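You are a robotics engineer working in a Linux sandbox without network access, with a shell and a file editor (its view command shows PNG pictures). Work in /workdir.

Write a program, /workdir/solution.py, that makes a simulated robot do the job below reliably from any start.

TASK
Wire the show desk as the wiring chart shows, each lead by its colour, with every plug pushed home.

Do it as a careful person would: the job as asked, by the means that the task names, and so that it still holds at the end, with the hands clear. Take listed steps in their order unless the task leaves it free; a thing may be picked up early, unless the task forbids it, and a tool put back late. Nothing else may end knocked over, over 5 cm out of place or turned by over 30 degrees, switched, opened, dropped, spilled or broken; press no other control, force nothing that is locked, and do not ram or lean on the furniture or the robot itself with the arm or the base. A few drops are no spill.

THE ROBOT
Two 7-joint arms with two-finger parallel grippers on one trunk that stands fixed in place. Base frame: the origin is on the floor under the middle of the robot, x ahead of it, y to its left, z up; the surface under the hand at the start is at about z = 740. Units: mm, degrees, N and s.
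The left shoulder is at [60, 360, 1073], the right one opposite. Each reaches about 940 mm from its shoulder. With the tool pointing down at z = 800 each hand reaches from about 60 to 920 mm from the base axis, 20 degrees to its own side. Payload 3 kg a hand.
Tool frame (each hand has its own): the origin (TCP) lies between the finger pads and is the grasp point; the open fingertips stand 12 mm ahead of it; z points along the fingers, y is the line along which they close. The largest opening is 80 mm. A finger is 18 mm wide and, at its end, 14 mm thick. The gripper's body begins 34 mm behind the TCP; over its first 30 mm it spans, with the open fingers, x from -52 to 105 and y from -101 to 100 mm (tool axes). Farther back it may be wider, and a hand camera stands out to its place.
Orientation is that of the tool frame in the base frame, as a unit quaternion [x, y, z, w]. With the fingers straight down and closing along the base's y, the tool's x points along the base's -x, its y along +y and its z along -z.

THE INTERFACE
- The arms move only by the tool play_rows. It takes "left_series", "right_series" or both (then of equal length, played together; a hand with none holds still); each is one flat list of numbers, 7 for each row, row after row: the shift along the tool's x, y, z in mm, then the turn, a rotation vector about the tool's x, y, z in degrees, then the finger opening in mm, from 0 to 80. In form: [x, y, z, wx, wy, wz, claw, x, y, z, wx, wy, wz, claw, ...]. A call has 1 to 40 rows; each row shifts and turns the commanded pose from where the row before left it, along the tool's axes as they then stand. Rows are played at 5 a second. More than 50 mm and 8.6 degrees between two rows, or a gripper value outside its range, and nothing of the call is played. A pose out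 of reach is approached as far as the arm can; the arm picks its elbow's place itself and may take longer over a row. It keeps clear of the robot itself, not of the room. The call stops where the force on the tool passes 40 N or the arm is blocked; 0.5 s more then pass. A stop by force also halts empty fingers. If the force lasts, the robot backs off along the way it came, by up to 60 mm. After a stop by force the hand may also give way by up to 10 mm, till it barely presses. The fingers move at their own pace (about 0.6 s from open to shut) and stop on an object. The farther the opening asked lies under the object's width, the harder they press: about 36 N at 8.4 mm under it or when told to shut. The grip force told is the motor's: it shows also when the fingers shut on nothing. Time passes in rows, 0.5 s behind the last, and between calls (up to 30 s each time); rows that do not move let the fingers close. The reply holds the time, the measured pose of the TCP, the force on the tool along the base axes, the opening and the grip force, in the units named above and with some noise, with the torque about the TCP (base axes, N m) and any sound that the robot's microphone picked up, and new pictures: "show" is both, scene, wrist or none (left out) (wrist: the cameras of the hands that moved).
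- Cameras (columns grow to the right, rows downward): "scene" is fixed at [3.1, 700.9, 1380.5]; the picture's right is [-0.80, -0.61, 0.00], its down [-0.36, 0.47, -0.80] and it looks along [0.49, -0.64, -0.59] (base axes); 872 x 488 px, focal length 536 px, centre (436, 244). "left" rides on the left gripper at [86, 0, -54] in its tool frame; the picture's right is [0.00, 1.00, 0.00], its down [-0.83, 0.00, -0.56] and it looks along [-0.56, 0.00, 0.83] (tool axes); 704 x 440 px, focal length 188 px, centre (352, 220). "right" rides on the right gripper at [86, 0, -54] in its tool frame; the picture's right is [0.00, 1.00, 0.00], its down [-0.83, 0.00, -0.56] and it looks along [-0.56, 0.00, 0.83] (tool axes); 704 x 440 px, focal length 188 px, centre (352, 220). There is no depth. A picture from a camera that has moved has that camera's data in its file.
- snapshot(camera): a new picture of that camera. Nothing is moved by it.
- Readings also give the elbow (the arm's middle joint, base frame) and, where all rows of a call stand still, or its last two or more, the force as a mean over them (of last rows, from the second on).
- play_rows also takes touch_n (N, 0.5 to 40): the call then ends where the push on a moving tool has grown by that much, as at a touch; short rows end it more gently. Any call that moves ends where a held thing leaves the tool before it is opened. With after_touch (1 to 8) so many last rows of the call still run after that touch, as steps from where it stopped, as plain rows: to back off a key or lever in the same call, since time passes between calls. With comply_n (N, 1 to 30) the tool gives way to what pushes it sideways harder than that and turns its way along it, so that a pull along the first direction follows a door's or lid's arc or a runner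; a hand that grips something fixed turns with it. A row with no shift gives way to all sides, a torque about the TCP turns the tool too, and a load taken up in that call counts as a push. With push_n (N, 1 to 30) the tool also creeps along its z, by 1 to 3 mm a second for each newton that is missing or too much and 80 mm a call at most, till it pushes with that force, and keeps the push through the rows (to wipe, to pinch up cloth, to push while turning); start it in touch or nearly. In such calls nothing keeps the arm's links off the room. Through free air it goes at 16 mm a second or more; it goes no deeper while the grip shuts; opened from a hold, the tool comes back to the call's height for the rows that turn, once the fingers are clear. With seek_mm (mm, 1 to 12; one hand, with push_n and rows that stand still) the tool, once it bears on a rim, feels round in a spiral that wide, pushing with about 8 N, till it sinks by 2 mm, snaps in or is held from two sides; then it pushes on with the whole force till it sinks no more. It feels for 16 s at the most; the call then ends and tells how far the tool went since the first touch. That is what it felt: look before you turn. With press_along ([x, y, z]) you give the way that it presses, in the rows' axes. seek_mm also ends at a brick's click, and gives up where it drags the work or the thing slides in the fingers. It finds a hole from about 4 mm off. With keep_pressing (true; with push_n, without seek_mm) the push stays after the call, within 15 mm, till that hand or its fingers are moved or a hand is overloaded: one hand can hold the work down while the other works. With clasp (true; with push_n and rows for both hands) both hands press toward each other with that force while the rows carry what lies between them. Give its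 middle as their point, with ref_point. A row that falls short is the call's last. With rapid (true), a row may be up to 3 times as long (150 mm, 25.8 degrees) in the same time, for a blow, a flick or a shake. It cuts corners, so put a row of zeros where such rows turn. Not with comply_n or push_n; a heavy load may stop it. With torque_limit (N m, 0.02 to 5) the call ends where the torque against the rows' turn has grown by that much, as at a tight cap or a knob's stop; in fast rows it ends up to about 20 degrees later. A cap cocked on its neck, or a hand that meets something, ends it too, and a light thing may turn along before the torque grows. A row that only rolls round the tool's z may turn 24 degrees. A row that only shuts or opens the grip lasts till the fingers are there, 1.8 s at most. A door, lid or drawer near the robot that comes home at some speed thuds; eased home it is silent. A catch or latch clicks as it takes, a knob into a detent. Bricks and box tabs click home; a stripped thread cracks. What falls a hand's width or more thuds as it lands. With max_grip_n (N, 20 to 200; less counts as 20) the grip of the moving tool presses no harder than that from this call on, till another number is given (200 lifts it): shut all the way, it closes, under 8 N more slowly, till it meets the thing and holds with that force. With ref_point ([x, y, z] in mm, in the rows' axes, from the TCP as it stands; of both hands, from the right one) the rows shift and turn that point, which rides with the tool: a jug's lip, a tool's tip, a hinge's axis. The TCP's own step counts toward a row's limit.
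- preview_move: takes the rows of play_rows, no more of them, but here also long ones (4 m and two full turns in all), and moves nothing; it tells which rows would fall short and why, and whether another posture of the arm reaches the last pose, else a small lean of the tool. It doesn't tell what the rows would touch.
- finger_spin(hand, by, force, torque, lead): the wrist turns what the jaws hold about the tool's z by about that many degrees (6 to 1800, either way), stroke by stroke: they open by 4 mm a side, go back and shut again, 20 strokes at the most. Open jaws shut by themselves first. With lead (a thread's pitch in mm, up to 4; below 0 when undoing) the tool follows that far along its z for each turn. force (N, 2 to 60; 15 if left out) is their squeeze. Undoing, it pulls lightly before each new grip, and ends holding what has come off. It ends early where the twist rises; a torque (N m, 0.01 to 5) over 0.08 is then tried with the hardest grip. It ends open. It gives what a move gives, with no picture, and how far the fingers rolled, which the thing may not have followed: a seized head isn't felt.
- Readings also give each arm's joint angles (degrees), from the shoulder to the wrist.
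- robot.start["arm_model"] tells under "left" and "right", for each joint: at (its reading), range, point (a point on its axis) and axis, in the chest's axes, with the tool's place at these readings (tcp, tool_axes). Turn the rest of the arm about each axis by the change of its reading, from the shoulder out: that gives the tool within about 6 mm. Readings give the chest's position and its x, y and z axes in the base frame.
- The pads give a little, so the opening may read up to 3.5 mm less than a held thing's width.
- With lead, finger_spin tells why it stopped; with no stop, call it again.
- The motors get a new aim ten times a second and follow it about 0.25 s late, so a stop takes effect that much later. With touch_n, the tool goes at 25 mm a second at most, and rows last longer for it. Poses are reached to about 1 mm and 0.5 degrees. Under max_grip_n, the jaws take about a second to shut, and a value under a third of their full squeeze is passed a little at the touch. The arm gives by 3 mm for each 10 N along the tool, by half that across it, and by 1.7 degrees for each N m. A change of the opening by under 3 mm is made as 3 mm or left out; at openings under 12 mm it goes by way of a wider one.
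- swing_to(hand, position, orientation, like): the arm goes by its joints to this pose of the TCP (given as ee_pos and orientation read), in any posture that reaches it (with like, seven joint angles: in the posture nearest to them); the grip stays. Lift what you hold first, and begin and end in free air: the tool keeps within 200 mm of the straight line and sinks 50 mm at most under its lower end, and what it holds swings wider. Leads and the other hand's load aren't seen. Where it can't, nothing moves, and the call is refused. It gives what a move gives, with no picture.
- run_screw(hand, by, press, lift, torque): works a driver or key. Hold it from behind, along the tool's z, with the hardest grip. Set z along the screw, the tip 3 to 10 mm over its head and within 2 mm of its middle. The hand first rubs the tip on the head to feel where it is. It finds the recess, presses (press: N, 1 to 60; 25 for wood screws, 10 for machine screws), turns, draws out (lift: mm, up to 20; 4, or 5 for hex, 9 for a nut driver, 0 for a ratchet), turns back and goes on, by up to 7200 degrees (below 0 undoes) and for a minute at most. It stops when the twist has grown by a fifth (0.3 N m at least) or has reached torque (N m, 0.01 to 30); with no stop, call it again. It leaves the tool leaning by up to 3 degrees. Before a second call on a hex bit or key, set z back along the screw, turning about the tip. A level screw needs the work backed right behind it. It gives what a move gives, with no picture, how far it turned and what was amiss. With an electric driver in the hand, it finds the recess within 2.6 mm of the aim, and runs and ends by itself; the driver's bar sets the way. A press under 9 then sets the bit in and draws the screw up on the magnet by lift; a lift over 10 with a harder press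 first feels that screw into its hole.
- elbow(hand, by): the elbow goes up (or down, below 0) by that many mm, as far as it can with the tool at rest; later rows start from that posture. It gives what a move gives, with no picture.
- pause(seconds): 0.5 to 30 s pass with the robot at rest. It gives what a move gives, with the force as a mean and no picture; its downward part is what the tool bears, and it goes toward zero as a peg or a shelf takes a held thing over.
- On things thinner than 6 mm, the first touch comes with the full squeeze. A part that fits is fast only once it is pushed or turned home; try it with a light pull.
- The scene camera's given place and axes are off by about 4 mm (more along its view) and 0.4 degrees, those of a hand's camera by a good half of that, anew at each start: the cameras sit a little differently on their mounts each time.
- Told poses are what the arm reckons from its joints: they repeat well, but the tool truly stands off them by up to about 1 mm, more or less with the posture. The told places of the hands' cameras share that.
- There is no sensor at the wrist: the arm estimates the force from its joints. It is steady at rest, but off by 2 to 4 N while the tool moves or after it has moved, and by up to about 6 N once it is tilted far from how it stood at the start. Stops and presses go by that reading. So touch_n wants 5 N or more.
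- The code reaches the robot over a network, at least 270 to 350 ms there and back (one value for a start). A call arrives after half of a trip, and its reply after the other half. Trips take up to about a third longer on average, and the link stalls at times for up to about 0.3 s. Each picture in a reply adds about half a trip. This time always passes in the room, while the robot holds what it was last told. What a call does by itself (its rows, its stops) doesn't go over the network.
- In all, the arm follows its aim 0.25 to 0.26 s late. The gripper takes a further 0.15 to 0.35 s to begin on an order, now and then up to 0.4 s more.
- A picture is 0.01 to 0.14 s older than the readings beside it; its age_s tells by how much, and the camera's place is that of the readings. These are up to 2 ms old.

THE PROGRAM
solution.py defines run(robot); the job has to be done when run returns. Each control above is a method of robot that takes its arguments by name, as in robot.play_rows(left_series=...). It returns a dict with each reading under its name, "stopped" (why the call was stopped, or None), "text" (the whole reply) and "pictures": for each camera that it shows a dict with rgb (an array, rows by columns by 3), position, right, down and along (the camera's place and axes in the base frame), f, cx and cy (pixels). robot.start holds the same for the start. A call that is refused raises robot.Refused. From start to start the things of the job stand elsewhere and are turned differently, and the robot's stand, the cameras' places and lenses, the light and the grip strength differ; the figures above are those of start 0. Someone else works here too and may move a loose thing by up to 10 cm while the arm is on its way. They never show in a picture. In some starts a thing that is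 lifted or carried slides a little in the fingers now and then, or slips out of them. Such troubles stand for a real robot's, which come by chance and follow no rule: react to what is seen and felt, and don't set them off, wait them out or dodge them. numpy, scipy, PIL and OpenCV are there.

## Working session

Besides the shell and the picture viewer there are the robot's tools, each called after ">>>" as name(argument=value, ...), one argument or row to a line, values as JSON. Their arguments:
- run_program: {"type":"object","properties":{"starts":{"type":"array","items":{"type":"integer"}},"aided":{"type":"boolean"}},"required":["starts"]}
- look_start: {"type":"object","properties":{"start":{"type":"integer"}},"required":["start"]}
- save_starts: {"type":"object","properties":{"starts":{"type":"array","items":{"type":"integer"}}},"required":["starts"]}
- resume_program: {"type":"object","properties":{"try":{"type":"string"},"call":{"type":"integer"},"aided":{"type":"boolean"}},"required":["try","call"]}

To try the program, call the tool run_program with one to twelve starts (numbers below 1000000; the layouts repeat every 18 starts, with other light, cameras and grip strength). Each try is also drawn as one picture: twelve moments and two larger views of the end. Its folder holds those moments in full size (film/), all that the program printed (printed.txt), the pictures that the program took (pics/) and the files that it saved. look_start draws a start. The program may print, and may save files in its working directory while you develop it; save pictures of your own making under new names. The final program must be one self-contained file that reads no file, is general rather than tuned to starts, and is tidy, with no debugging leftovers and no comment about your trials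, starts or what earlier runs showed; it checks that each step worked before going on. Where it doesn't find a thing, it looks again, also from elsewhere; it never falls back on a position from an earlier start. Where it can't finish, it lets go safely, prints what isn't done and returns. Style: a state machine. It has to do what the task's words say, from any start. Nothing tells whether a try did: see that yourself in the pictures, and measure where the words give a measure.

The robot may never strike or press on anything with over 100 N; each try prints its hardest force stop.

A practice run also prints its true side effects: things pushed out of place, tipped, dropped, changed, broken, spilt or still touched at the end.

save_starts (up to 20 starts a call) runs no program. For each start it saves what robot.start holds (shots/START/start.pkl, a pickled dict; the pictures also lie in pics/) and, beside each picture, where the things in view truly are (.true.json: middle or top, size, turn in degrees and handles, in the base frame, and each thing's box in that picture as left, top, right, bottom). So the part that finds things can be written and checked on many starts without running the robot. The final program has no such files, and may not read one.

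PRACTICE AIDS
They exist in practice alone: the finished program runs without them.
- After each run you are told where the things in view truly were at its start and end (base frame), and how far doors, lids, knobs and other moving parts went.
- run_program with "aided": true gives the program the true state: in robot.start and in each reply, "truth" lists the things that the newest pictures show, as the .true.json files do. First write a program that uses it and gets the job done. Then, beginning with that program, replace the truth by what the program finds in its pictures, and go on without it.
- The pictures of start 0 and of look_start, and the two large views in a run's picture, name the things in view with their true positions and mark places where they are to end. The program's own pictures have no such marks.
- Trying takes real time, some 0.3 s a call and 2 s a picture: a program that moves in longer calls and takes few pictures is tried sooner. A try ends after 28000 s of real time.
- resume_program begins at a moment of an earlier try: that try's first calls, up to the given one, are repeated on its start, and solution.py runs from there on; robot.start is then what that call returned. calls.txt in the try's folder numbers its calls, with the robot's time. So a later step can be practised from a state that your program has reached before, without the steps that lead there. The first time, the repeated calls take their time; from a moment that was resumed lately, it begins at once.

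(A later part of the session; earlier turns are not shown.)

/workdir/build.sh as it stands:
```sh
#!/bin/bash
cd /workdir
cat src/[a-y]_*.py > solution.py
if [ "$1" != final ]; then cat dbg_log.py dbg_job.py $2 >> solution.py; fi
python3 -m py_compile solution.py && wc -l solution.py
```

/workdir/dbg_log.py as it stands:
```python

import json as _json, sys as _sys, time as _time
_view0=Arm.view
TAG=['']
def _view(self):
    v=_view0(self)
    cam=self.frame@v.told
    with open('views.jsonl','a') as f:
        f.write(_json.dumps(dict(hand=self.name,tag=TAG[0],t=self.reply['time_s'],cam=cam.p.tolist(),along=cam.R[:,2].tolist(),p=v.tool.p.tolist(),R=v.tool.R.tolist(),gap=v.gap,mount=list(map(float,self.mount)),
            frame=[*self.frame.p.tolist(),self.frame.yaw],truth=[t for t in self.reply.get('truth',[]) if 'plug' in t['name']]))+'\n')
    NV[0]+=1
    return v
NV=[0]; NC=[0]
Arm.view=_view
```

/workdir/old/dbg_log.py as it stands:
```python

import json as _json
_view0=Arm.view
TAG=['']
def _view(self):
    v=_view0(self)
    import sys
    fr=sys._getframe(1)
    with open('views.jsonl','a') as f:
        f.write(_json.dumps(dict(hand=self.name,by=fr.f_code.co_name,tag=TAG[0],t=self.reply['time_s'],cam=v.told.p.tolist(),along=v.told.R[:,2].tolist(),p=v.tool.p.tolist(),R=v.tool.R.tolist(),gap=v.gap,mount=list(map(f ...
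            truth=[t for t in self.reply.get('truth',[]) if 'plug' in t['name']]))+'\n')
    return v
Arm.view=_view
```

View /workdir/runs/039_start159/film.png

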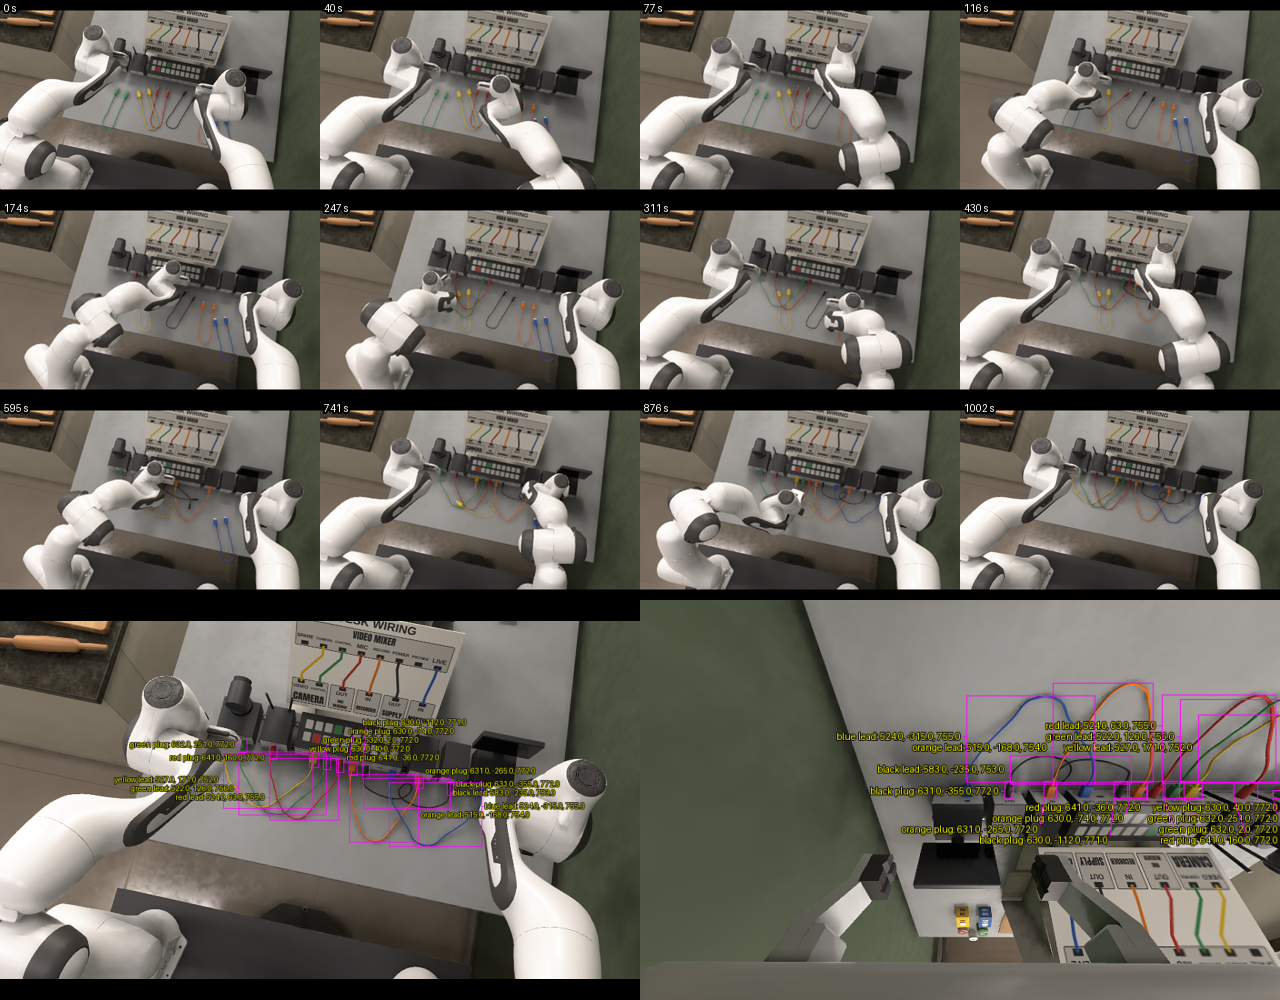

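```bash
cd /workdir && cp -r src old/src_039 && cat src/b_view.py src/c_desk.py src/d_plug.py
```

```text
# ---------------------------------------------------------------------------------- pictures

HUE_BANDS = {                       # lowest hue, highest hue, least chroma against the grey level
    'yellow': (36, 66, 0.30), 'green': (75, 170, 0.15), 'red': (-20, 13, 0.25),
    'orange': (13, 36, 0.40), 'blue': (195, 245, 0.22),
}


def pixel_values(image, pixels, beyond=0.0):
    """The image's values at these (column, row) places, between pixels too."""
    if image.ndim == 3:
        return np.stack([pixel_values(image[..., k], pixels, beyond) for k in range(3)], axis=-1)
    return ndimage.map_coordinates(image, [pixels[..., 1], pixels[..., 0]], np.float32, 1, cval=beyond)


def disc(size):
    return cv2.getStructuringElement(cv2.MORPH_ELLIPSE, (size, size))


class Paint:
    """Which pixels of a picture have which lead's colour, once its greys are made neutral."""

    def __init__(self, rgb, usable, span):
        """span: a width in pixels that no black thing of interest fills."""
        grey = rgb.mean(axis=2)
        plain = usable & (grey > 0.8 * np.median(grey[usable])) & (np.ptp(rgb, axis=2) < 0.3 * grey)
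        white = np.median(rgb[plain if plain.sum() > 200 else usable], axis=0)
        self.rgb = cv2.GaussianBlur((rgb / np.maximum(white, 1)).astype(np.float32), (0, 0), 0.6)
        self.grey = self.rgb.mean(axis=2)
        hue = cv2.cvtColor(self.rgb, cv2.COLOR_RGB2HSV)[..., 0]
        spread = np.ptp(self.rgb, axis=2)
        chroma = spread / np.clip(self.grey * 1.4, 0.5, 1.0)
        self.masks = {colour: ((hue - low) % 360 < high - low) & (chroma > least) & usable
                      for colour, (low, high, least) in HUE_BANDS.items()}
        self.hued = np.any(list(self.masks.values()), axis=0)
        ground = cv2.morphologyEx(np.minimum(self.grey, 1.15), cv2.MORPH_CLOSE, disc(int(span) | 1))
        self.masks['black'] = (self.grey < 0.6 * ground) & (spread < 0.13) & usable & ~self.hued
        self._strengths = {'black': -np.log(self.grey + 0.1) / 0.8}

    def foreign(self, colour):
        return self.hued & ~self.masks[colour]

    def strength(self, colour):
        """An image that is about 1 on this colour and 0 on the greys around it."""
        if colour not in self._strengths:
            mix = np.cos(np.radians(KINDS[colour].hue - np.array([0, 120, 240])))
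            tint = self.rgb @ mix.astype(np.float32) / np.sqrt(self.grey + 0.05)
            tint[self.foreign(colour)] = 0
            own = self.masks[colour]
            self._strengths[colour] = np.clip(tint / (np.median(tint[own]) if own.any() else 1.0), -0.2, 1.0)
        return self._strengths[colour]


class View:
    """A hand camera's picture, with the camera's pose corrected for the error of its mount."""

    def __init__(self, picture, frame, tool, gap, mount):
        self.rgb = np.asarray(picture['rgb'])[..., :3].astype(np.float32)
        self.grey = self.rgb.mean(axis=2)
        u, _, v = np.linalg.svd(np.column_stack([picture[k] for k in ('right', 'down', 'along')]))
        self.told = frame.inverse() @ Pose(np.asarray(picture['position'], float), u @ v)
        self.camera = self.told.nudged(mount)
        self.f = float(picture['f'])
        self.centre = np.array([picture['cx'], picture['cy']]) - 0.5
        self.tool, self.gap = tool, gap
        self.open = self._past_gripper()

    @cached_property
    def paint(self):
        return Paint(self.rgb, self.open, np.clip(45 * self.f / self.camera.p[2], 25, 75))

    def project(self, points, camera=None):
        q = (camera or self.camera).into(points)
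        return self.centre + self.f * q[..., :2] / np.maximum(q[..., 2:], 1e-3)

    def on_panel(self, pixel):
        """The point of the devices' fronts that shows at this pixel."""
        ray = self.camera.R @ [*(pixel - self.centre) / self.f, 1.0]
        return self.camera.p - ray * self.camera.p[0] / ray[0]

    def sample(self, image, points, beyond=0.0):
        return pixel_values(image, self.project(points), beyond)

    def sees(self, points):
        return self.sample(self.open, points) > 0.99

    def outline(self, points):
        """The convex outline of these points in the picture."""
        return cv2.convexHull(self.project(points).astype(np.float32))[:, 0]

    def stencil(self, *solids):
        """The pixels that these convex solids cover."""
        mask = np.zeros(self.grey.shape, np.uint8)
        for solid in solids:
            corners = np.clip(self.outline(solid), -4000, 4000)
            cv2.fillConvexPoly(mask, np.round(corners * 16).astype(np.int32), 1, shift=4)
        return mask.astype(bool)

    def _past_gripper(self):
        solids = [box([-25, 25], [-110, 110], [-60, -32])]
        for side in (-1, 1):
            inner = self.gap / 2 - 3
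            pad = box([-12, 12], side * (inner + np.array([0, 20])), [-13, 15])
            root = box([-14, 14], side * (inner + np.array([6, 36])), [-40, -24])
            solids += [pad, np.vstack([pad[pad[:, 2] < 0], root])]
        return ~self.stencil(*(self.tool.out(solid) for solid in solids))


def colour_share(views, colour, points, covered=0.0):
    """For each point, the share of the views that show this colour there.

    Another lead's colour, which may lie over it, counts as the share covered.
    """
    own = seen = 0.0
    for view in views:
        pixels = view.project(points)
        own = own + pixel_values(view.paint.masks[colour], pixels)
        if covered:
            own = own + covered * pixel_values(view.paint.foreign(colour), pixels)
        seen = seen + pixel_values(view.open, pixels)
    return own / np.maximum(seen, 1.0)


# ---------------------------------------------------------------------------------- the devices

def find_row(views):
    """The desk frame, from the long edge between the devices' dark tops and their light fronts.

    None where no such edge shows.
    """
    along, depth = np.arange(-600.0, 601.0, 4.0), np.arange(330.0, 900.0, 2.0)
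    grid = np.stack(np.broadcast_arrays(depth[:, None], along, DEVICE_HEIGHT), axis=-1)
    logs = [np.where(view.open, np.log(view.grey + 8), np.nan) for view in views]
    best = (0.0, None, None, None)
    for yaw in np.arange(-30.0, 30.1, 1.0):
        points = level(0, 0, 0, yaw).out(grid)
        edge = np.zeros(grid.shape[:2])
        for view, log in zip(views, logs):
            light = view.sample(log, points, np.nan)
            front = np.roll(light, 2, axis=0)
            top = np.maximum(np.roll(light, -2, axis=0), np.roll(light, -4, axis=0))
            edge = np.maximum(edge, np.clip(np.nan_to_num(front - top) / 0.6, 0, 1) ** 2)
        score = edge[5:-5].sum(axis=1)
        k = int(score.argmax()) + 5
        if score.max() > best[0]:
            best = (score.max(), yaw, depth[k], edge[k - 2:k + 3].max(axis=0))
    score, yaw, front, edge = best
    if score < 70:
        return None
    runs, _ = ndimage.label(ndimage.binary_closing(ndimage.binary_opening(edge > 0.3, [1] * 4), [1] * 25))
    span = along[runs == np.bincount(runs[runs > 0]).argmax()]
    return level(0, 0, 0, yaw) @ level(front, (span[0] + span[-1]) / 2, 0)


def socket_marks(view):
    """The pixels at the middles of the dark sockets that this view shows on the light panels."""
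    cell = 0.5
    along = view.camera.p[1] + np.arange(230.0, -230.0, -cell)
    height = SOCKET_HEIGHT + np.arange(24.0, -24.0, -cell)
    points = np.stack(np.broadcast_arrays(0.0, along, height[:, None]), axis=-1)
    light = cv2.GaussianBlur(view.sample(view.grey, points), (0, 0), 1.0)
    seen = view.sees(points)
    panel = np.minimum(*(cv2.morphologyEx(light, cv2.MORPH_CLOSE, np.ones(size, np.uint8))
                         for size in ((29, 41), (1, 45))))
    dark = 1 - light / np.maximum(panel, 1)
    blobs, _ = ndimage.label(ndimage.binary_opening(dark > 0.25, disc(7)))
    marks = []
    for k, (rows, cols) in enumerate(ndimage.find_objects(blobs), 1):
        blob = blobs == k
        tall, wide = (rows.stop - rows.start) * cell, (cols.stop - cols.start) * cell
        if not (4 <= tall <= 14 and 5 <= wide <= 20 and blob[rows, cols].mean() > 0.65):
            continue
        near = ndimage.binary_dilation(blob, iterations=4)
        ring = ndimage.binary_dilation(near, iterations=5) & ~near
        if not seen[ring].all() or np.percentile(light[ring], 5) < 0.72 * np.median(light[ring]):
            continue
        weight = np.clip(dark / np.median(dark[blob]) - 0.25, 0, 0.5) * near
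        middle = np.tensordot(weight, points, 2) / weight.sum()
        if abs(middle[2] - SOCKET_HEIGHT) < 13:
            marks.append(view.project(middle))
    return marks


def measure_sockets(views):
    """Fits one camera's mount error and the line of sockets to views from several sides.

    Returns the mount error, the corrected desk frame and the sockets' y from left to right, or None.
    """
    mount = np.zeros(6)
    for _ in range(2):
        marks = []
        for view in views:
            view.camera = view.told.nudged(mount)
            marks += [(view.on_panel(pixel)[1], view, pixel) for pixel in socket_marks(view)]
        marks.sort(key=lambda mark: -mark[0])
        cuts = np.flatnonzero(np.diff([mark[0] for mark in marks]) < -14) + 1
        groups = [[marks[k] for k in group] for group in np.split(np.arange(len(marks)), cuts) if len(group) >= 2]
        if len(groups) < 5:
            return None

        def errors(x):
            cameras = {view: view.told.nudged(x[:6]) for view in views}
            points = level(x[6], 0, 0, x[7]).out(box([0], x[8:], [SOCKET_HEIGHT]))
            misses = [(view.project(point, cameras[view]) - pixel) / 0.4
                      for point, group in zip(points, groups) for _, view, pixel in group]
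            return np.concatenate([*misses, x[:3] / 5.0, x[3:6] / 0.3])

        first = [*mount, 0.0, 0.0, *(np.median([mark[0] for mark in group]) for group in groups)]
        fit = least_squares(errors, first, loss='soft_l1')
        mount = fit.x[:6]
    if np.median(np.abs(fit.fun[:-6])) > 2.0:
        return None
    return mount, level(fit.x[6], 0, 0, fit.x[7]), fit.x[8:]


def read_chart(view):
    """For each colour, the number of its port on the mixer and on the devices, from the left.

    None unless the whole chart shows.
    """
    along, rise = np.arange(340.0, -340.0, -1.0), np.arange(340.0, 0.0, -1.0)[:, None]
    easel = np.stack(np.broadcast_arrays(110 + 0.5 * rise, along, DEVICE_HEIGHT + 0.87 * rise), axis=-1)
    paint = Paint(view.sample(view.rgb, easel), view.sees(easel), 41)
    ends = []
    for colour in HUE_BANDS:
        parts, _ = ndimage.label(paint.masks[colour])
        strokes = []
        for k, (rows, _) in enumerate(ndimage.find_objects(parts), 1):
            part, tall = parts == k, rows.stop - rows.start
            if tall > 40 and part.sum() < 20 * tall:
                strokes.append([(np.flatnonzero(part[row]).mean(), row) for row in (rows.start, rows.stop - 1)])
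        ends += sorted(strokes, key=lambda stroke: stroke[0][1] - stroke[1][1])[:1]
    if len(ends) < 3:
        return None
    upper, lower = np.transpose(ends, (1, 0, 2))
    mixer, devices = read_ports(paint, upper, 1, MIXER_PORTS), read_ports(paint, lower, -1, DEVICE_PORTS)
    return mixer and devices and {colour: (mixer[colour], devices[colour]) for colour in COLOURS}


def read_ports(paint, ends, inward, count):
    """The number of the port at which each colour's line ends, along one row of the chart's ports."""
    ink = paint.rgb.min(axis=2)
    slope = np.median([(a[1] - b[1]) / (a[0] - b[0] + 1e-6) for a, b in itertools.combinations(ends, 2)])
    cols = np.arange(ink.shape[1], dtype=float)
    rows = slope * cols + np.median(ends[:, 1] - slope * ends[:, 0])
    light = np.min([pixel_values(ink, np.column_stack([cols, rows - inward * d])) for d in (0, 2)], axis=0)
    left, right = int(ends[:, 0].min()), int(ends[:, 0].max())
    runs, _ = ndimage.label(light < 0.6 * np.median(light[left:right + 1]))
    width = np.median(np.bincount(runs)[runs[ends[:, 0].astype(int)]])
    ports = [(run.start + run.stop) // 2 for run, in ndimage.find_objects(runs)
             if 0.7 * width < run.stop - run.start < 1.4 * width and left - 8 * width < run.start < right + 8 * width]
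    found = []
    for number, col in enumerate(ports):
        first, last = sorted(int(rows[col] + inward * width * d) for d in (0.65, 1.1))
        stub = np.s_[first:last + 1, max(col - 5, 0):col + 6]
        share = {colour: paint.masks[colour][stub].mean() for colour in COLOURS}
        colour = max(share, key=share.get)
        if share[colour] > 0.2:
            found.append((colour, number))
    return dict(found) if len(ports) == count and len(found) == len(dict(found)) == len(COLOURS) else None


# ---------------------------------------------------------------------------------- the plugs
# A plug's frame has its origin in the middle of the body, x toward the tip and z up.

ON_TABLE = np.array([6.0, 6.0, 2.0, 4.0, 3.0, 12.0])    # how far a fit may stray: shifts, turns
UNDER_HAND = np.array([4.0, 4.0, 0.3, 1.0, 1.0, 6.0])
IN_HAND = np.array([1.0, 0.4, 4.0, 1.0, 8.0, 1.5])
IN_SOCKET = np.array([6.0, 1.0, 1.0, 1.0, 2.0, 2.0])


def rod(radii_at):
    """The rims of a round solid along x, from pairs of x and radius."""
    angles = np.linspace(0, 2 * np.pi, 24, endpoint=False)
    return np.vstack([np.column_stack([np.full(24, x), r * np.cos(angles), r * np.sin(angles)])
                      for x, r in radii_at])


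def body_points(kind):
    if kind.round:
        r, x = kind.width / 2, BODY / 2
        return rod([(-x, r - 0.5), (0.5 - x, r), (x - 0.5, r), (x, r - 0.5)])
    half, bevel = np.array([BODY, kind.width, kind.height]) / 2, 1.3
    return np.vstack([box([-1, 1], [-1, 1], [-1, 1]) * (half - bevel * (1 - axis)) for axis in np.eye(3)])


def tip_points(kind):
    if kind.round:
        return rod([(BODY / 2, 3.2), (BODY / 2 + kind.tip, 3.2)])
    return box([BODY / 2, BODY / 2 + kind.tip], np.array([-1, 1]) * (kind.width / 2 - 2.5),
               np.array([-1, 1]) * (kind.height / 2 - 2.5))


BOOT_POINTS = rod([(-BODY / 2, 3.4), (-BODY / 2 - BOOT, 2.6)])


@dataclass(eq=False)
class Plug:
    colour: str
    pose: Pose
    match: float = 0.0              # the share of its outline that the pictures bear out

    @property
    def kind(self):
        return KINDS[self.colour]

    def top(self):
        """Points all over the top of the body, the boot and the tip."""
        kind, half = self.kind, BODY / 2
        across = np.linspace(-1, 1, 5)
        return self.pose.out(np.vstack([
            box(np.linspace(-half, half, 8), across * kind.width / 2, [kind.height / 2]),
            box(np.arange(-half - BOOT, half + kind.tip + 1, 3), across[::2] * 3.4, [3.4])]))


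def outline_edges(view, colour, pose, span):
    """Points on the outline of a plug at this pose, and where the picture has an edge near each.

    Returns the points in the plug's frame, the outline's normals, the edges' pixels and their
    weights, or None where too little of the outline shows.
    """
    kind, paint = KINDS[colour], view.paint
    body = body_points(kind)
    corners = view.project(pose.out(body)).astype(np.float32)
    hull = cv2.convexHull(corners, returnPoints=False)[:, 0]
    if not 15 < cv2.arcLength(corners[hull], True) < 900:
        return None
    points, normals = [], []
    for a, b in zip(hull, np.roll(hull, -1)):
        du, dv = corners[b] - corners[a]
        length = np.hypot(du, dv)
        count = max(int(round(length / 1.5)), int(length > 0.7))
        points += [body[a] + (body[b] - body[a]) * (k + 0.5) / count for k in range(count)]
        normals += [np.array([dv, -du]) / (length + 1e-9)] * count
    points, normals = np.array(points), np.array(normals)
    pixels = view.project(pose.out(points))
    covers = [view.outline(pose.out(BOOT_POINTS))]
    if colour == 'black':
        covers.append(view.outline(pose.out(tip_points(kind))))
    free = np.array([all(cv2.pointPolygonTest(cover, tuple(map(float, pixel)), True) < -1.5 for cover in covers)
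                     for pixel in pixels + normals])
    hidden = ~view.open | paint.foreign(colour)
    free &= pixel_values(hidden, pixels + 1.5 * normals, 1.0) + pixel_values(hidden, pixels - normals, 1.0) < 0.2
    if free.sum() < 8:
        return None
    points, normals, pixels = points[free], normals[free], pixels[free]
    steps = np.arange(-span - 1, span + 1.01, 0.25)
    profile = pixel_values(paint.strength(colour), pixels[:, None] + steps[:, None] * normals[:, None])
    drop, steps = profile[:, :-8] - profile[:, 8:], steps[4:-4]
    peak = (drop * (1 - 0.3 * (steps / span) ** 2)).argmax(axis=1)
    height = drop[np.arange(len(peak)), peak]
    near = np.clip(drop - 0.7 * height[:, None], 0, None) * (np.abs(steps - steps[peak][:, None]) < 1.6)
    edges = pixels + normals * ((near @ steps) / (near.sum(axis=1) + 1e-9))[:, None]
    return points, normals, edges, np.clip(height / 0.3, 0, 1) * (height > 0.1)


def fit_plug(views, colour, guess, freedom, reach=5.0):
    """Moves a plug from the guessed pose till its outline lies on the pictures' edges."""
    change, match = np.zeros(7), 0.0      # the pose's change, and the outline's swell in pixels
    freedom = np.append(freedom, 0.4)
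    for span in (reach, reach, 3.0, 2.0, 2.0):
        found = [(view, outline_edges(view, colour, guess.nudged(change[:6]), span)) for view in views]
        found = [(view, *edges) for view, edges in found if edges]
        if not found:
            return Plug(colour, guess)
        weight = np.concatenate([edges[-1] for edges in found])

        def misses(x):
            pose = guess.nudged(x[:6])
            return x[6] + np.concatenate([((view.project(pose.out(points)) - edges) * normals).sum(axis=1)
                                          for view, points, normals, edges, _ in found])

        change = least_squares(lambda x: np.concatenate([misses(x) * weight / 0.7, x / freedom]),
                               change, loss='soft_l1', xtol=1e-3, ftol=1e-3, max_nfev=8).x
        match = np.mean(weight * (np.abs(misses(change)) < 1.0))
    return Plug(colour, guess.nudged(change[:6]), match)


def body_share(views, plug):
    """How much of the plug's body shows its colour."""
    inside = box(np.linspace(-11, 11, 7), np.linspace(-1, 1, 3) * (plug.kind.width / 2 - 3), [0])
    return colour_share(views, plug.colour, plug.pose.out(inside), 0.5).mean()


def tail_share(views, plug):
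    """How well the pictures show a cord of the plug's colour behind it and none ahead of it."""
    steps = np.arange(3.0, 28.0, 2.0)
    bends = np.arange(-4, 5)[:, None] * 2.0 * (np.clip(steps - BOOT, 0, None) / 18) ** 1.5
    line = np.stack(np.broadcast_arrays(BODY / 2 + steps, bends, -steps / 12), axis=-1)
    behind, ahead = (colour_share(views, plug.colour, plug.pose.out(line * [way, 1, 1]), 0.5).mean(axis=1).max()
                     for way in (-1, 1))
    return behind - 0.5 * ahead


def plug_template(kind, yaw, cell):
    """Weights for a map seen from above that favour a body with a cord behind it and nothing around it."""
    steps = np.arange(-40.0, 41.0, cell)
    x, y, _ = level(0, 0, 0, yaw).into(box(steps, steps, [0])).T
    parts = ((1.0, outside(x, y, -12, 12, kind.width / 2 - 2)),
             (-0.6, outside(x, np.abs(y) - kind.width / 2 - 4, -12, 12, 0)),
             (0.5, outside(x, y, -37, -17, 0)), (-0.3, outside(x, y, 17, 21, 0)))
    parts = [(weight, np.clip(1 - distance / cell, 0, 1)) for weight, distance in parts]
    return sum(weight * part / part.sum() for weight, part in parts).reshape(len(steps), -1)


def find_plugs(views, colour, area):
    """The loose plugs of this colour in this area of the table, best first."""
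    kind, yaws = KINDS[colour], np.arange(0, 360, 6)
    points = area.grid(kind.height / 2)
    share = colour_share(views, colour, points)
    scores = np.array([cv2.filter2D(share, -1, plug_template(kind, yaw, area.cell)) for yaw in yaws])
    score = scores.max(axis=0)
    peaks = np.argwhere((score > 0.65) & (score == ndimage.maximum_filter(score, int(18 / area.cell))))
    plugs = []
    for row, col in sorted(peaks, key=lambda peak: -score[tuple(peak)])[:7]:
        plug = fit_plug(views, colour, level(*points[row, col], yaws[scores[:, row, col].argmax()]), ON_TABLE)
        reverse = Plug(colour, plug.pose.nudged([0, 0, 0, 0, 0, 180]), plug.match)
        plug = max(plug, reverse, key=lambda way: tail_share(views, way))
        if (plug.match > 0.55 and kind.height / 2 - 3 < plug.pose.p[2] < 24 and plug.pose.p[0] < -10
                and body_share(views, plug) > 0.6 and tail_share(views, plug) > 0.2):
            plugs.append(plug)
    plugs.sort(key=lambda plug: -plug.match)
    return [plug for k, plug in enumerate(plugs)
            if all(outside(*better.pose.into(plug.pose.p)[:2], -BODY, BODY, 0) > 8 for better in plugs[:k])]
```

```bash
cd /workdir && ./build.sh final && python3 - <<'E'
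import ast,re,collections
s=open('solution.py').read(); t=ast.parse(s)
words=collections.Counter(re.findall(r'[A-Za-z_]\w*',s))
names=set()
for n in ast.walk(t):
    if isinstance(n,(ast.FunctionDef,ast.ClassDef)): names.add(n.name)
    if isinstance(n,ast.Name) and isinstance(n.ctx,ast.Store): names.add(n.id)
    if isinstance(n,ast.Attribute) and isinstance(n.ctx,ast.Store): names.add(n.attr)
    if isinstance(n,ast.alias): names.add(n.asname or n.name)
print('used once:',[n for n in names if words[n]<2])
print([l for l in s.split('\n') if re.search(r'open\(|truth|pickle|debug|trial|start \d|TODO|sleep',l)])
E
grep -n 'print(' solution.py
```

```text
1588 solution.py
used once: ['__matmul__']
[]
1246:                print(f'A move was refused: {refusal}')
1249:            print('Not done: no lead is plugged in.')
1252:                print(f'Not done: the {end.colour} plug is not home in the {end.name}.')
1268:            print('The devices were not found.')
1279:        print('The chart could not be read.')
1300:        print('The sockets were not found.')
```

>>> run_program(
  starts=[1008,2001,3010,4002,5012,6004,7015,8015,9014,10009,20013,30000],
)

```text
start 1008: the program ran to its end; ended at 694 s after 321 calls; force stops 0; side effects: none; picture: runs/040_start1008/film.png
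truly, at the start (base frame, mm): yellow lead middle [346.0, 232.0, 743.0]; yellow plug middle [472.0, 252.0, 746.0], turned -95.0 degrees; yellow plug middle [467.0, 192.0, 746.0], turned -95.0 degrees; green lead middle [334.0, 414.0, 743.0]; green plug middle [464.0, 411.0, 747.0], turned -105.0 degrees; green plug middle [449.0, 353.0, 747.0], turned -105.0 degrees; red lead middle [343.0, 100.0, 743.0]; red plug middle [473.0, 115.0, 747.0], turned -97.0 degrees; red plug middle [467.0, 56.0, 747.0], turned -97.0 degrees; orange lead middle [263.0, -58.0, 743.0]; orange plug middle [392.0, -38.0, 745.0], turned -94.0 degrees; orange plug middle [382.0, -99.0, 746.0], turned -96.0 degrees; black lead middle [374.0, -117.0, 743.0]; black plug middle [500.0, -99.0, 746.0], turned -97.0 degrees; black plug middle [497.0, -160.0, 746.0], turned -96.0 degrees; blue lead middle [337.0, -372.0, 743.0]
truly, at the end (base frame, mm): yellow lead middle [430.0, 262.0, 755.0]; yellow plug middle [530.0, 397.0, 772.0], turned -90.0 degrees; yellow plug middle [530.0, 140.0, 772.0], turned -91.0 degrees; green lead middle [423.0, 231.0, 754.0]; green plug middle [532.0, 351.0, 772.0], turned -90.0 degrees; green plug middle [532.0, 102.0, 772.0], turned -90.0 degrees; red lead middle [423.0, 164.0, 756.0]; red plug middle [541.0, 260.0, 772.0], turned -90.0 degrees; red plug middle [541.0, 64.0, 772.0], turned -90.0 degrees; orange lead middle [414.0, -70.0, 755.0]; orange plug middle [530.0, 26.0, 772.0], turned -90.0 degrees; orange plug middle [530.0, -164.0, 772.0], turned -91.0 degrees; black lead middle [422.0, -135.0, 754.0]; black plug middle [531.0, -12.0, 772.0], turned -90.0 degrees; black plug middle [531.0, -255.0, 772.0], turned -90.0 degrees; blue lead middle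 [424.0, -215.0, 756.0]

start 2001: the program ran to its end; ended at 684 s after 322 calls; force stops 0; side effects: none; picture: runs/040_start2001/film.png
truly, at the start (base frame, mm): yellow lead middle [349.0, 195.0, 743.0]; yellow plug middle [477.0, 200.0, 746.0], turned -101.0 degrees; yellow plug middle [465.0, 141.0, 746.0], turned -101.0 degrees; green lead middle [285.0, 316.0, 743.0]; green plug middle [415.0, 303.0, 747.0], turned -109.0 degrees; green plug middle [395.0, 246.0, 747.0], turned -109.0 degrees; red lead middle [314.0, 76.0, 743.0]; red plug middle [446.0, 75.0, 747.0], turned -104.0 degrees; red plug middle [432.0, 17.0, 747.0], turned -103.0 degrees; orange lead middle [340.0, -218.0, 743.0]; orange plug middle [453.0, -159.0, 745.0], turned -76.0 degrees; orange plug middle [468.0, -217.0, 745.0], turned -76.0 degrees; black lead middle [349.0, -66.0, 743.0]; black plug middle [470.0, -23.0, 746.0], turned -84.0 degrees; black plug middle [477.0, -83.0, 746.0], turned -84.0 degrees; blue lead middle [336.0, -419.0, 743.0]
truly, at the end (base frame, mm): yellow lead middle [427.0, 216.0, 753.0]; yellow plug middle [530.0, 347.0, 772.0], turned -90.0 degrees; yellow plug middle [530.0, 90.0, 772.0], turned -90.0 degrees; green lead middle [423.0, 179.0, 754.0]; green plug middle [532.0, 301.0, 772.0], turned -90.0 degrees; green plug middle [532.0, 52.0, 772.0], turned -90.0 degrees; red lead middle [423.0, 114.0, 756.0]; red plug middle [541.0, 210.0, 772.0], turned -90.0 degrees; red plug middle [541.0, 14.0, 772.0], turned -90.0 degrees; orange lead middle [421.0, -132.0, 754.0]; orange plug middle [530.0, -24.0, 772.0], turned -90.0 degrees; orange plug middle [530.0, -215.0, 772.0], turned -90.0 degrees; black lead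 middle [422.0, -176.0, 754.0]; black plug middle [531.0, -62.0, 772.0], turned -90.0 degrees; black plug middle [531.0, -305.0, 772.0], turned -91.0 degrees; blue lead middle [424.0, -266.0, 756.0]

start 3010: the program ran to its end; ended at 683 s after 312 calls; force stops 0; side effects: none; picture: runs/040_start3010/film.png
truly, at the start (base frame, mm): yellow lead middle [534.0, 148.0, 743.0]; yellow plug middle [657.0, 113.0, 746.0], turned -119.0 degrees; yellow plug middle [628.0, 61.0, 746.0], turned -119.0 degrees; green lead middle [477.0, 268.0, 743.0]; green plug middle [602.0, 307.0, 747.0], turned -86.0 degrees; green plug middle [606.0, 247.0, 747.0], turned -86.0 degrees; red lead middle [510.0, 20.0, 743.0]; red plug middle [639.0, -6.0, 747.0], turned -115.0 degrees; red plug middle [613.0, -61.0, 747.0], turned -115.0 degrees; orange lead middle [437.0, -325.0, 743.0]; orange plug middle [537.0, -244.0, 745.0], turned -65.0 degrees; orange plug middle [563.0, -299.0, 745.0], turned -65.0 degrees; black lead middle [501.0, -196.0, 743.0]; black plug middle [620.0, -148.0, 746.0], turned -82.0 degrees; black plug middle [629.0, -208.0, 746.0], turned -82.0 degrees; blue lead middle [495.0, -489.0, 743.0]
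truly, at the end (base frame, mm): yellow lead middle [582.0, 153.0, 755.0]; yellow plug middle [680.0, 297.0, 772.0], turned -90.0 degrees; yellow plug middle [680.0, 40.0, 772.0], turned -90.0 degrees; green lead middle [573.0, 126.0, 755.0]; green plug middle [682.0, 251.0, 772.0], turned -89.0 degrees; green plug middle [682.0, 2.0, 772.0], turned -91.0 degrees; red lead middle [583.0, 92.0, 756.0]; red plug middle [691.0, 160.0, 772.0], turned -90.0 degrees; red plug middle [691.0, -36.0, 772.0], turned -90.0 degrees; orange lead middle [564.0, -170.0, 754.0]; orange plug middle [680.0, -74.0, 772.0], turned -88.0 degrees; orange plug middle [680.0, -264.0, 772.0], turned -91.0 degrees; black lead middle [572.0, -232.0, 754.0]; black plug middle [681.0, -112.0, 772.0], turned -90.0 degrees; black plug middle [681.0, -355.0, 772.0], turned -90.0 degrees; blue lead middle [574.0, -316.0, 756.0]

start 4002: the program ran to its end; ended at 721 s after 332 calls; force stops 0; side effects: none; picture: runs/040_start4002/film.png
truly, at the start (base frame, mm): yellow lead middle [463.0, 290.0, 743.0]; yellow plug middle [589.0, 315.0, 746.0], turned -93.0 degrees; yellow plug middle [586.0, 255.0, 746.0], turned -93.0 degrees; green lead middle [423.0, 429.0, 743.0]; green plug middle [553.0, 420.0, 747.0], turned -107.0 degrees; green plug middle [535.0, 363.0, 747.0], turned -107.0 degrees; red lead middle [466.0, 125.0, 743.0]; red plug middle [593.0, 155.0, 747.0], turned -90.0 degrees; red plug middle [594.0, 95.0, 747.0], turned -90.0 degrees; orange lead middle [385.0, -143.0, 744.0]; orange plug middle [504.0, -98.0, 746.0], turned -86.0 degrees; orange plug middle [514.0, -159.0, 745.0], turned -81.0 degrees; black lead middle [436.0, -75.0, 743.0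]; black plug middle [537.0, 7.0, 746.0], turned -64.0 degrees; black plug middle [560.0, -49.0, 746.0], turned -64.0 degrees; blue lead middle [456.0, -278.0, 743.0]
truly, at the end (base frame, mm): yellow lead middle [527.0, 317.0, 755.0]; yellow plug middle [630.0, 447.0, 773.0], turned -90.0 degrees; yellow plug middle [630.0, 190.0, 772.0], turned -91.0 degrees; green lead middle [523.0, 277.0, 754.0]; green plug middle [632.0, 401.0, 772.0], turned -90.0 degrees; green plug middle [632.0, 152.0, 772.0], turned -91.0 degrees; red lead middle [523.0, 213.0, 756.0]; red plug middle [641.0, 310.0, 772.0], turned -90.0 degrees; red plug middle [641.0, 114.0, 772.0], turned -90.0 degrees; orange lead middle [517.0, -36.0, 754.0]; orange plug middle [630.0, 76.0, 772.0], turned -88.0 degrees; orange plug middle [630.0, -115.0, 772.0], turned -90.0 degrees; black lead middle [526.0, -72.0, 755.0]; black plug middle [630.0, 38.0, 771.0], turned -91.0 degrees; black plug middle [631.0, -205.0, 772.0], turned -90.0 degrees; blue lead middle [524.0, -168.0, 756.0]

start 5012: the program ran to its end; ended at 755 s after 330 calls; force stops 0; side effects: none; picture: runs/040_start5012/film.png
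truly, at the start (base frame, mm): yellow lead middle [375.0, 98.0, 743.0]; yellow plug middle [501.0, 122.0, 746.0], turned -93.0 degrees; yellow plug middle [498.0, 62.0, 746.0], turned -93.0 degrees; green lead middle [361.0, 310.0, 743.0]; green plug middle [488.0, 280.0, 747.0], turned -117.0 degrees; green plug middle [461.0, 226.0, 747.0], turned -117.0 degrees; red lead middle [373.0, -41.0, 743.0]; red plug middle [495.0, 6.0, 747.0], turned -82.0 degrees; red plug middle [503.0, -53.0, 747.0], turned -82.0 degrees; orange lead middle [319.0, -161.0, 743.0]; orange plug middle [445.0, -139.0, 745.0], turned -94.0 degrees; orange plug middle [441.0, -199.0, 745.0], turned -94.0 degrees; black lead middle [431.0, -169.0, 744.0]; black plug middle [552.0, -129.0, 746.0], turned -88.0 degrees; black plug middle [554.0, -190.0, 746.0], turned -88.0 degrees; blue lead middle [368.0, -326.0, 743.0]
truly, at the end (base frame, mm): yellow lead middle [477.0, 167.0, 753.0]; yellow plug middle [580.0, 297.0, 772.0], turned -90.0 degrees; yellow plug middle [580.0, 41.0, 772.0], turned -92.0 degrees; green lead middle [473.0, 128.0, 754.0]; green plug middle [582.0, 251.0, 772.0], turned -90.0 degrees; green plug middle [582.0, 2.0, 772.0], turned -91.0 degrees; red lead middle [473.0, 64.0, 756.0]; red plug middle [591.0, 160.0, 772.0], turned -90.0 degrees; red plug middle [591.0, -36.0, 772.0], turned -90.0 degrees; orange lead middle [466.0, -174.0, 753.0]; orange plug middle [580.0, -74.0, 772.0], turned -90.0 degrees; orange plug middle [580.0, -264.0, 772.0], turned -91.0 degrees; black lead middle [471.0, -233.0, 755.0]; black plug middle [581.0, -112.0, 772.0], turned -90.0 degrees; black plug middle [581.0, -354.0, 772.0], turned -91.0 degrees; blue lead middle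 [474.0, -314.0, 756.0]

start 6004: the program ran to its end; ended at 777 s after 358 calls; force stops 0; side effects: none; picture: runs/040_start6004/film.png
truly, at the start (base frame, mm): yellow lead middle [473.0, 303.0, 744.0]; yellow plug middle [595.0, 260.0, 746.0], turned -124.0 degrees; yellow plug middle [561.0, 210.0, 746.0], turned -124.0 degrees; green lead middle [482.0, 331.0, 744.0]; green plug middle [595.0, 395.0, 747.0], turned -78.0 degrees; green plug middle [612.0, 336.0, 747.0], turned -74.0 degrees; red lead middle [462.0, 93.0, 743.0]; red plug middle [584.0, 142.0, 747.0], turned -81.0 degrees; red plug middle [593.0, 83.0, 747.0], turned -81.0 degrees; orange lead middle [424.0, -70.0, 743.0]; orange plug middle [546.0, -31.0, 746.0], turned -86.0 degrees; orange plug middle [550.0, -90.0, 745.0], turned -86.0 degrees; black lead middle [526.0, -10.0, 743.0]; black plug middle [646.0, -54.0, 746.0], turned -123.0 degrees; black plug middle [613.0, -104.0, 746.0], turned -123.0 degrees; blue lead middle [521.0, -209.0, 743.0]
truly, at the end (base frame, mm): yellow lead middle [578.0, 263.0, 752.0]; yellow plug middle [680.0, 397.0, 772.0], turned -90.0 degrees; yellow plug middle [680.0, 140.0, 772.0], turned -90.0 degrees; green lead middle [577.0, 234.0, 754.0]; green plug middle [682.0, 351.0, 772.0], turned -90.0 degrees; green plug middle [682.0, 102.0, 772.0], turned -90.0 degrees; red lead middle [573.0, 165.0, 756.0]; red plug middle [691.0, 260.0, 772.0], turned -90.0 degrees; red plug middle [691.0, 64.0, 772.0], turned -90.0 degrees; orange lead middle [566.0, -76.0, 754.0]; orange plug middle [680.0, 26.0, 772.0], turned -90.0 degrees; orange plug middle [680.0, -164.0, 772.0], turned -90.0 degrees; black lead middle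 [572.0, -138.0, 755.0]; black plug middle [681.0, -12.0, 772.0], turned -90.0 degrees; black plug middle [681.0, -255.0, 772.0], turned -90.0 degrees; blue lead middle [589.0, -203.0, 756.0]

start 7015: the program ran to its end; ended at 949 s after 416 calls; force stops 0; side effects: none; picture: runs/040_start7015/film.png
truly, at the start (base frame, mm): yellow lead middle [374.0, 105.0, 744.0]; yellow plug middle [503.0, 102.0, 746.0], turned -109.0 degrees; yellow plug middle [485.0, 43.0, 746.0], turned -103.0 degrees; green lead middle [356.0, 136.0, 745.0]; green plug middle [441.0, 231.0, 747.0], turned -57.0 degrees; green plug middle [479.0, 186.0, 747.0], turned -56.0 degrees; red lead middle [383.0, -40.0, 743.0]; red plug middle [513.0, -28.0, 747.0], turned -98.0 degrees; red plug middle [505.0, -88.0, 747.0], turned -98.0 degrees; orange lead middle [401.0, -348.0, 744.0]; orange plug middle [506.0, -276.0, 745.0], turned -68.0 degrees; orange plug middle [529.0, -331.0, 745.0], turned -68.0 degrees; black lead middle [400.0, -137.0, 743.0]; black plug middle [527.0, -156.0, 746.0], turned -112.0 degrees; black plug middle [505.0, -212.0, 746.0], turned -112.0 degrees; blue lead middle [313.0, -361.0, 743.0]
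truly, at the end (base frame, mm): yellow lead middle [475.0, 121.0, 754.0]; yellow plug middle [580.0, 247.0, 772.0], turned -89.0 degrees; yellow plug middle [580.0, -9.0, 772.0], turned -92.0 degrees; green lead middle [529.0, 73.0, 764.0]; green plug middle [582.0, -48.0, 772.0], turned 90.0 degrees; green plug middle [582.0, 201.0, 772.0], turned 90.0 degrees; red lead middle [474.0, 13.0, 755.0]; red plug middle [591.0, 110.0, 772.0], turned -90.0 degrees; red plug middle [591.0, -86.0, 772.0], turned -90.0 degrees; orange lead middle [469.0, -236.0, 753.0]; orange plug middle [580.0, -124.0, 772.0], turned -90.0 degrees; orange plug middle [580.0, -314.0, 772.0], turned -91.0 degrees; black lead middle [472.0, -283.0, 754.0]; black plug middle [581.0, -162.0, 772.0], turned -90.0 degrees; black plug middle [581.0, -405.0, 772.0], turned -91.0 degrees; blue lead middle [476.0, -368.0, 757.0]

start 8015: the program ran to its end; ended at 961 s after 416 calls; force stops 0; side effects: none; picture: runs/040_start8015/film.png
truly, at the start (base frame, mm): yellow lead middle [332.0, 117.0, 744.0]; yellow plug middle [440.0, 187.0, 746.0], turned -70.0 degrees; yellow plug middle [458.0, 131.0, 746.0], turned -75.0 degrees; green lead middle [422.0, 337.0, 743.0]; green plug middle [548.0, 367.0, 747.0], turned -90.0 degrees; green plug middle [548.0, 307.0, 747.0], turned -90.0 degrees; red lead middle [352.0, 69.0, 745.0]; red plug middle [481.0, 54.0, 747.0], turned -105.0 degrees; red plug middle [467.0, 9.0, 747.0], turned -105.0 degrees; orange lead middle [371.0, -157.0, 743.0]; orange plug middle [498.0, -168.0, 745.0], turned -108.0 degrees; orange plug middle [479.0, -225.0, 745.0], turned -108.0 degrees; black lead middle [371.0, -33.0, 743.0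]; black plug middle [499.0, -44.0, 746.0], turned -109.0 degrees; black plug middle [479.0, -101.0, 746.0], turned -109.0 degrees; blue lead middle [409.0, -342.0, 743.0]
truly, at the end (base frame, mm): yellow lead middle [483.0, 216.0, 757.0]; yellow plug middle [580.0, 347.0, 772.0], turned -89.0 degrees; yellow plug middle [580.0, 90.0, 773.0], turned -91.0 degrees; green lead middle [473.0, 180.0, 752.0]; green plug middle [582.0, 301.0, 772.0], turned -90.0 degrees; green plug middle [582.0, 53.0, 772.0], turned -91.0 degrees; red lead middle [506.0, 121.0, 762.0]; red plug middle [591.0, 210.0, 772.0], turned -90.0 degrees; red plug middle [591.0, 14.0, 772.0], turned -90.0 degrees; orange lead middle [465.0, -120.0, 754.0]; orange plug middle [580.0, -24.0, 772.0], turned -89.0 degrees; orange plug middle [580.0, -214.0, 772.0], turned -92.0 degrees; black lead middle [471.0, -184.0, 756.0]; black plug middle [581.0, -62.0, 771.0], turned -90.0 degrees; black plug middle [581.0, -305.0, 772.0], turned -90.0 degrees; blue lead middle [474.0, -267.0, 755.0]

start 9014: the program ran to its end; ended at 1096 s after 472 calls; force stops 0; side effects: none; picture: runs/040_start9014/film.png
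truly, at the start (base frame, mm): yellow lead middle [483.0, -16.0, 744.0]; yellow plug middle [561.0, 86.0, 746.0], turned -53.0 degrees; yellow plug middle [598.0, 38.0, 746.0], turned -51.0 degrees; green lead middle [424.0, 160.0, 743.0]; green plug middle [548.0, 201.0, 747.0], turned -85.0 degrees; green plug middle [553.0, 142.0, 747.0], turned -85.0 degrees; red lead middle [429.0, -48.0, 745.0]; red plug middle [560.0, -25.0, 747.0], turned -91.0 degrees; red plug middle [554.0, -85.0, 747.0], turned -98.0 degrees; orange lead middle [428.0, -335.0, 743.0]; orange plug middle [553.0, -312.0, 745.0], turned -93.0 degrees; orange plug middle [550.0, -371.0, 745.0], turned -93.0 degrees; black lead middle [418.0, -190.0, 743.0]; black plug middle [541.0, -151.0, 746.0], turned -86.0 degrees; black plug middle [545.0, -211.0, 746.0], turned -86.0 degrees; blue lead middle [349.0, -347.0, 743.0]
truly, at the end (base frame, mm): yellow lead middle [528.0, 115.0, 753.0]; yellow plug middle [630.0, 247.0, 772.0], turned -89.0 degrees; yellow plug middle [630.0, -10.0, 772.0], turned -90.0 degrees; green lead middle [523.0, 75.0, 754.0]; green plug middle [632.0, 201.0, 772.0], turned -90.0 degrees; green plug middle [632.0, -48.0, 772.0], turned -91.0 degrees; red lead middle [524.0, 12.0, 756.0]; red plug middle [641.0, 110.0, 772.0], turned -90.0 degrees; red plug middle [641.0, -86.0, 772.0], turned -90.0 degrees; orange lead middle [516.0, -228.0, 753.0]; orange plug middle [630.0, -124.0, 772.0], turned -89.0 degrees; orange plug middle [630.0, -315.0, 772.0], turned -89.0 degrees; black lead middle [528.0, -270.0, 758.0]; black plug middle [631.0, -162.0, 772.0], turned -90.0 degrees; black plug middle [631.0, -405.0, 772.0], turned -91.0 degrees; blue lead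 middle [524.0, -366.0, 756.0]

start 10009: the program ran to its end; ended at 907 s after 411 calls; force stops 0; side effects: none; picture: runs/040_start10009/film.png
truly, at the start (base frame, mm): yellow lead middle [386.0, 191.0, 744.0]; yellow plug middle [508.0, 209.0, 746.0], turned -97.0 degrees; yellow plug middle [513.0, 150.0, 746.0], turned -93.0 degrees; green lead middle [362.0, 262.0, 744.0]; green plug middle [490.0, 310.0, 747.0], turned -79.0 degrees; green plug middle [484.0, 253.0, 747.0], turned -82.0 degrees; red lead middle [398.0, -24.0, 743.0]; red plug middle [502.0, 56.0, 747.0], turned -65.0 degrees; red plug middle [527.0, 2.0, 747.0], turned -65.0 degrees; orange lead middle [313.0, -148.0, 744.0]; orange plug middle [447.0, -145.0, 746.0], turned -102.0 degrees; orange plug middle [421.0, -202.0, 747.0], turned -99.0 degrees; black lead middle [408.0, -154.0, 744.0]; black plug middle [507.0, -70.0, 746.0], turned -62.0 degrees; black plug middle [532.0, -125.0, 746.0], turned -64.0 degrees; blue lead middle [425.0, -259.0, 743.0]
truly, at the end (base frame, mm): yellow lead middle [475.0, 220.0, 755.0]; yellow plug middle [580.0, 347.0, 772.0], turned -90.0 degrees; yellow plug middle [580.0, 90.0, 772.0], turned -90.0 degrees; green lead middle [473.0, 175.0, 755.0]; green plug middle [582.0, 301.0, 772.0], turned -90.0 degrees; green plug middle [582.0, 53.0, 772.0], turned -91.0 degrees; red lead middle [473.0, 114.0, 756.0]; red plug middle [591.0, 210.0, 772.0], turned -90.0 degrees; red plug middle [591.0, 14.0, 772.0], turned -90.0 degrees; orange lead middle [466.0, -125.0, 754.0]; orange plug middle [580.0, -23.0, 772.0], turned -92.0 degrees; orange plug middle [581.0, -215.0, 772.0], turned -90.0 degrees; black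 lead middle [472.0, -183.0, 755.0]; black plug middle [580.0, -62.0, 772.0], turned -88.0 degrees; black plug middle [581.0, -305.0, 772.0], turned -90.0 degrees; blue lead middle [474.0, -267.0, 753.0]

start 20013: the program ran to its end; ended at 785 s after 347 calls; force stops 0; side effects: none; picture: runs/040_start20013/film.png
truly, at the start (base frame, mm): yellow lead middle [428.0, 41.0, 745.0]; yellow plug middle [527.0, 123.0, 746.0], turned -65.0 degrees; yellow plug middle [553.0, 69.0, 746.0], turned -64.0 degrees; green lead middle [389.0, 245.0, 743.0]; green plug middle [518.0, 254.0, 747.0], turned -99.0 degrees; green plug middle [509.0, 194.0, 747.0], turned -99.0 degrees; red lead middle [444.0, -7.0, 743.0]; red plug middle [572.0, 24.0, 747.0], turned -89.0 degrees; red plug middle [572.0, -36.0, 747.0], turned -90.0 degrees; orange lead middle [419.0, -284.0, 743.0]; orange plug middle [542.0, -249.0, 745.0], turned -88.0 degrees; orange plug middle [544.0, -309.0, 745.0], turned -88.0 degrees; black lead middle [463.0, -116.0, 743.0]; black plug middle [590.0, -131.0, 746.0], turned -110.0 degrees; black plug middle [569.0, -188.0, 746.0], turned -110.0 degrees; blue lead middle [355.0, -409.0, 743.0]
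truly, at the end (base frame, mm): yellow lead middle [527.0, 168.0, 755.0]; yellow plug middle [630.0, 297.0, 773.0], turned -90.0 degrees; yellow plug middle [630.0, 40.0, 772.0], turned -90.0 degrees; green lead middle [523.0, 128.0, 755.0]; green plug middle [632.0, 251.0, 772.0], turned -89.0 degrees; green plug middle [632.0, 2.0, 772.0], turned -90.0 degrees; red lead middle [524.0, 64.0, 755.0]; red plug middle [641.0, 160.0, 772.0], turned -90.0 degrees; red plug middle [641.0, -36.0, 772.0], turned -90.0 degrees; orange lead middle [517.0, -187.0, 754.0]; orange plug middle [630.0, -74.0, 772.0], turned -89.0 degrees; orange plug middle [631.0, -265.0, 772.0], turned -90.0 degrees; black lead middle [526.0, -222.0, 756.0]; black plug middle [631.0, -112.0, 772.0], turned -89.0 degrees; black plug middle [631.0, -354.0, 772.0], turned -91.0 degrees; blue lead middle [524.0, -315.0, 757.0]

start 30000: the program ran to its end; ended at 26 s after 11 calls; force stops 2, the hardest at 174 N; side effects: none; picture: runs/040_start30000/film.png
truly, at the start (base frame, mm): yellow lead middle [410.0, 52.0, 743.0]; yellow plug middle [527.0, 103.0, 746.0], turned -80.0 degrees; yellow plug middle [537.0, 44.0, 746.0], turned -80.0 degrees; green lead middle [433.0, 206.0, 743.0]; green plug middle [560.0, 231.0, 747.0], turned -92.0 degrees; green plug middle [558.0, 171.0, 747.0], turned -92.0 degrees; red lead middle [512.0, -8.0, 743.0]; red plug middle [641.0, 16.0, 747.0], turned -93.0 degrees; red plug middle [638.0, -44.0, 747.0], turned -92.0 degrees; orange lead middle [408.0, -290.0, 743.0]; orange plug middle [513.0, -217.0, 745.0], turned -69.0 degrees; orange plug middle [535.0, -273.0, 745.0], turned -70.0 degrees; black lead middle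 [443.0, -123.0, 743.0]; black plug middle [566.0, -85.0, 746.0], turned -86.0 degrees; black plug middle [570.0, -145.0, 746.0], turned -86.0 degrees; blue lead middle [401.0, -348.0, 743.0]
truly, at the end (base frame, mm): yellow lead middle [410.0, 52.0, 743.0]; yellow plug middle [527.0, 103.0, 746.0], turned -80.0 degrees; yellow plug middle [537.0, 44.0, 746.0], turned -80.0 degrees; green lead middle [433.0, 206.0, 743.0]; green plug middle [560.0, 231.0, 747.0], turned -92.0 degrees; green plug middle [558.0, 171.0, 747.0], turned -92.0 degrees; red lead middle [512.0, -8.0, 743.0]; red plug middle [641.0, 16.0, 747.0], turned -93.0 degrees; red plug middle [638.0, -44.0, 747.0], turned -92.0 degrees; orange lead middle [408.0, -290.0, 743.0]; orange plug middle [513.0, -217.0, 745.0], turned -69.0 degrees; orange plug middle [535.0, -273.0, 745.0], turned -70.0 degrees; black lead middle [443.0, -123.0, 743.0]; black plug middle [566.0, -85.0, 746.0], turned -86.0 degrees; black plug middle [570.0, -145.0, 746.0], turned -86.0 degrees; blue lead middle [401.0, -348.0, 743.0]
The chart could not be read.
Not done: no lead is plugged in.
```

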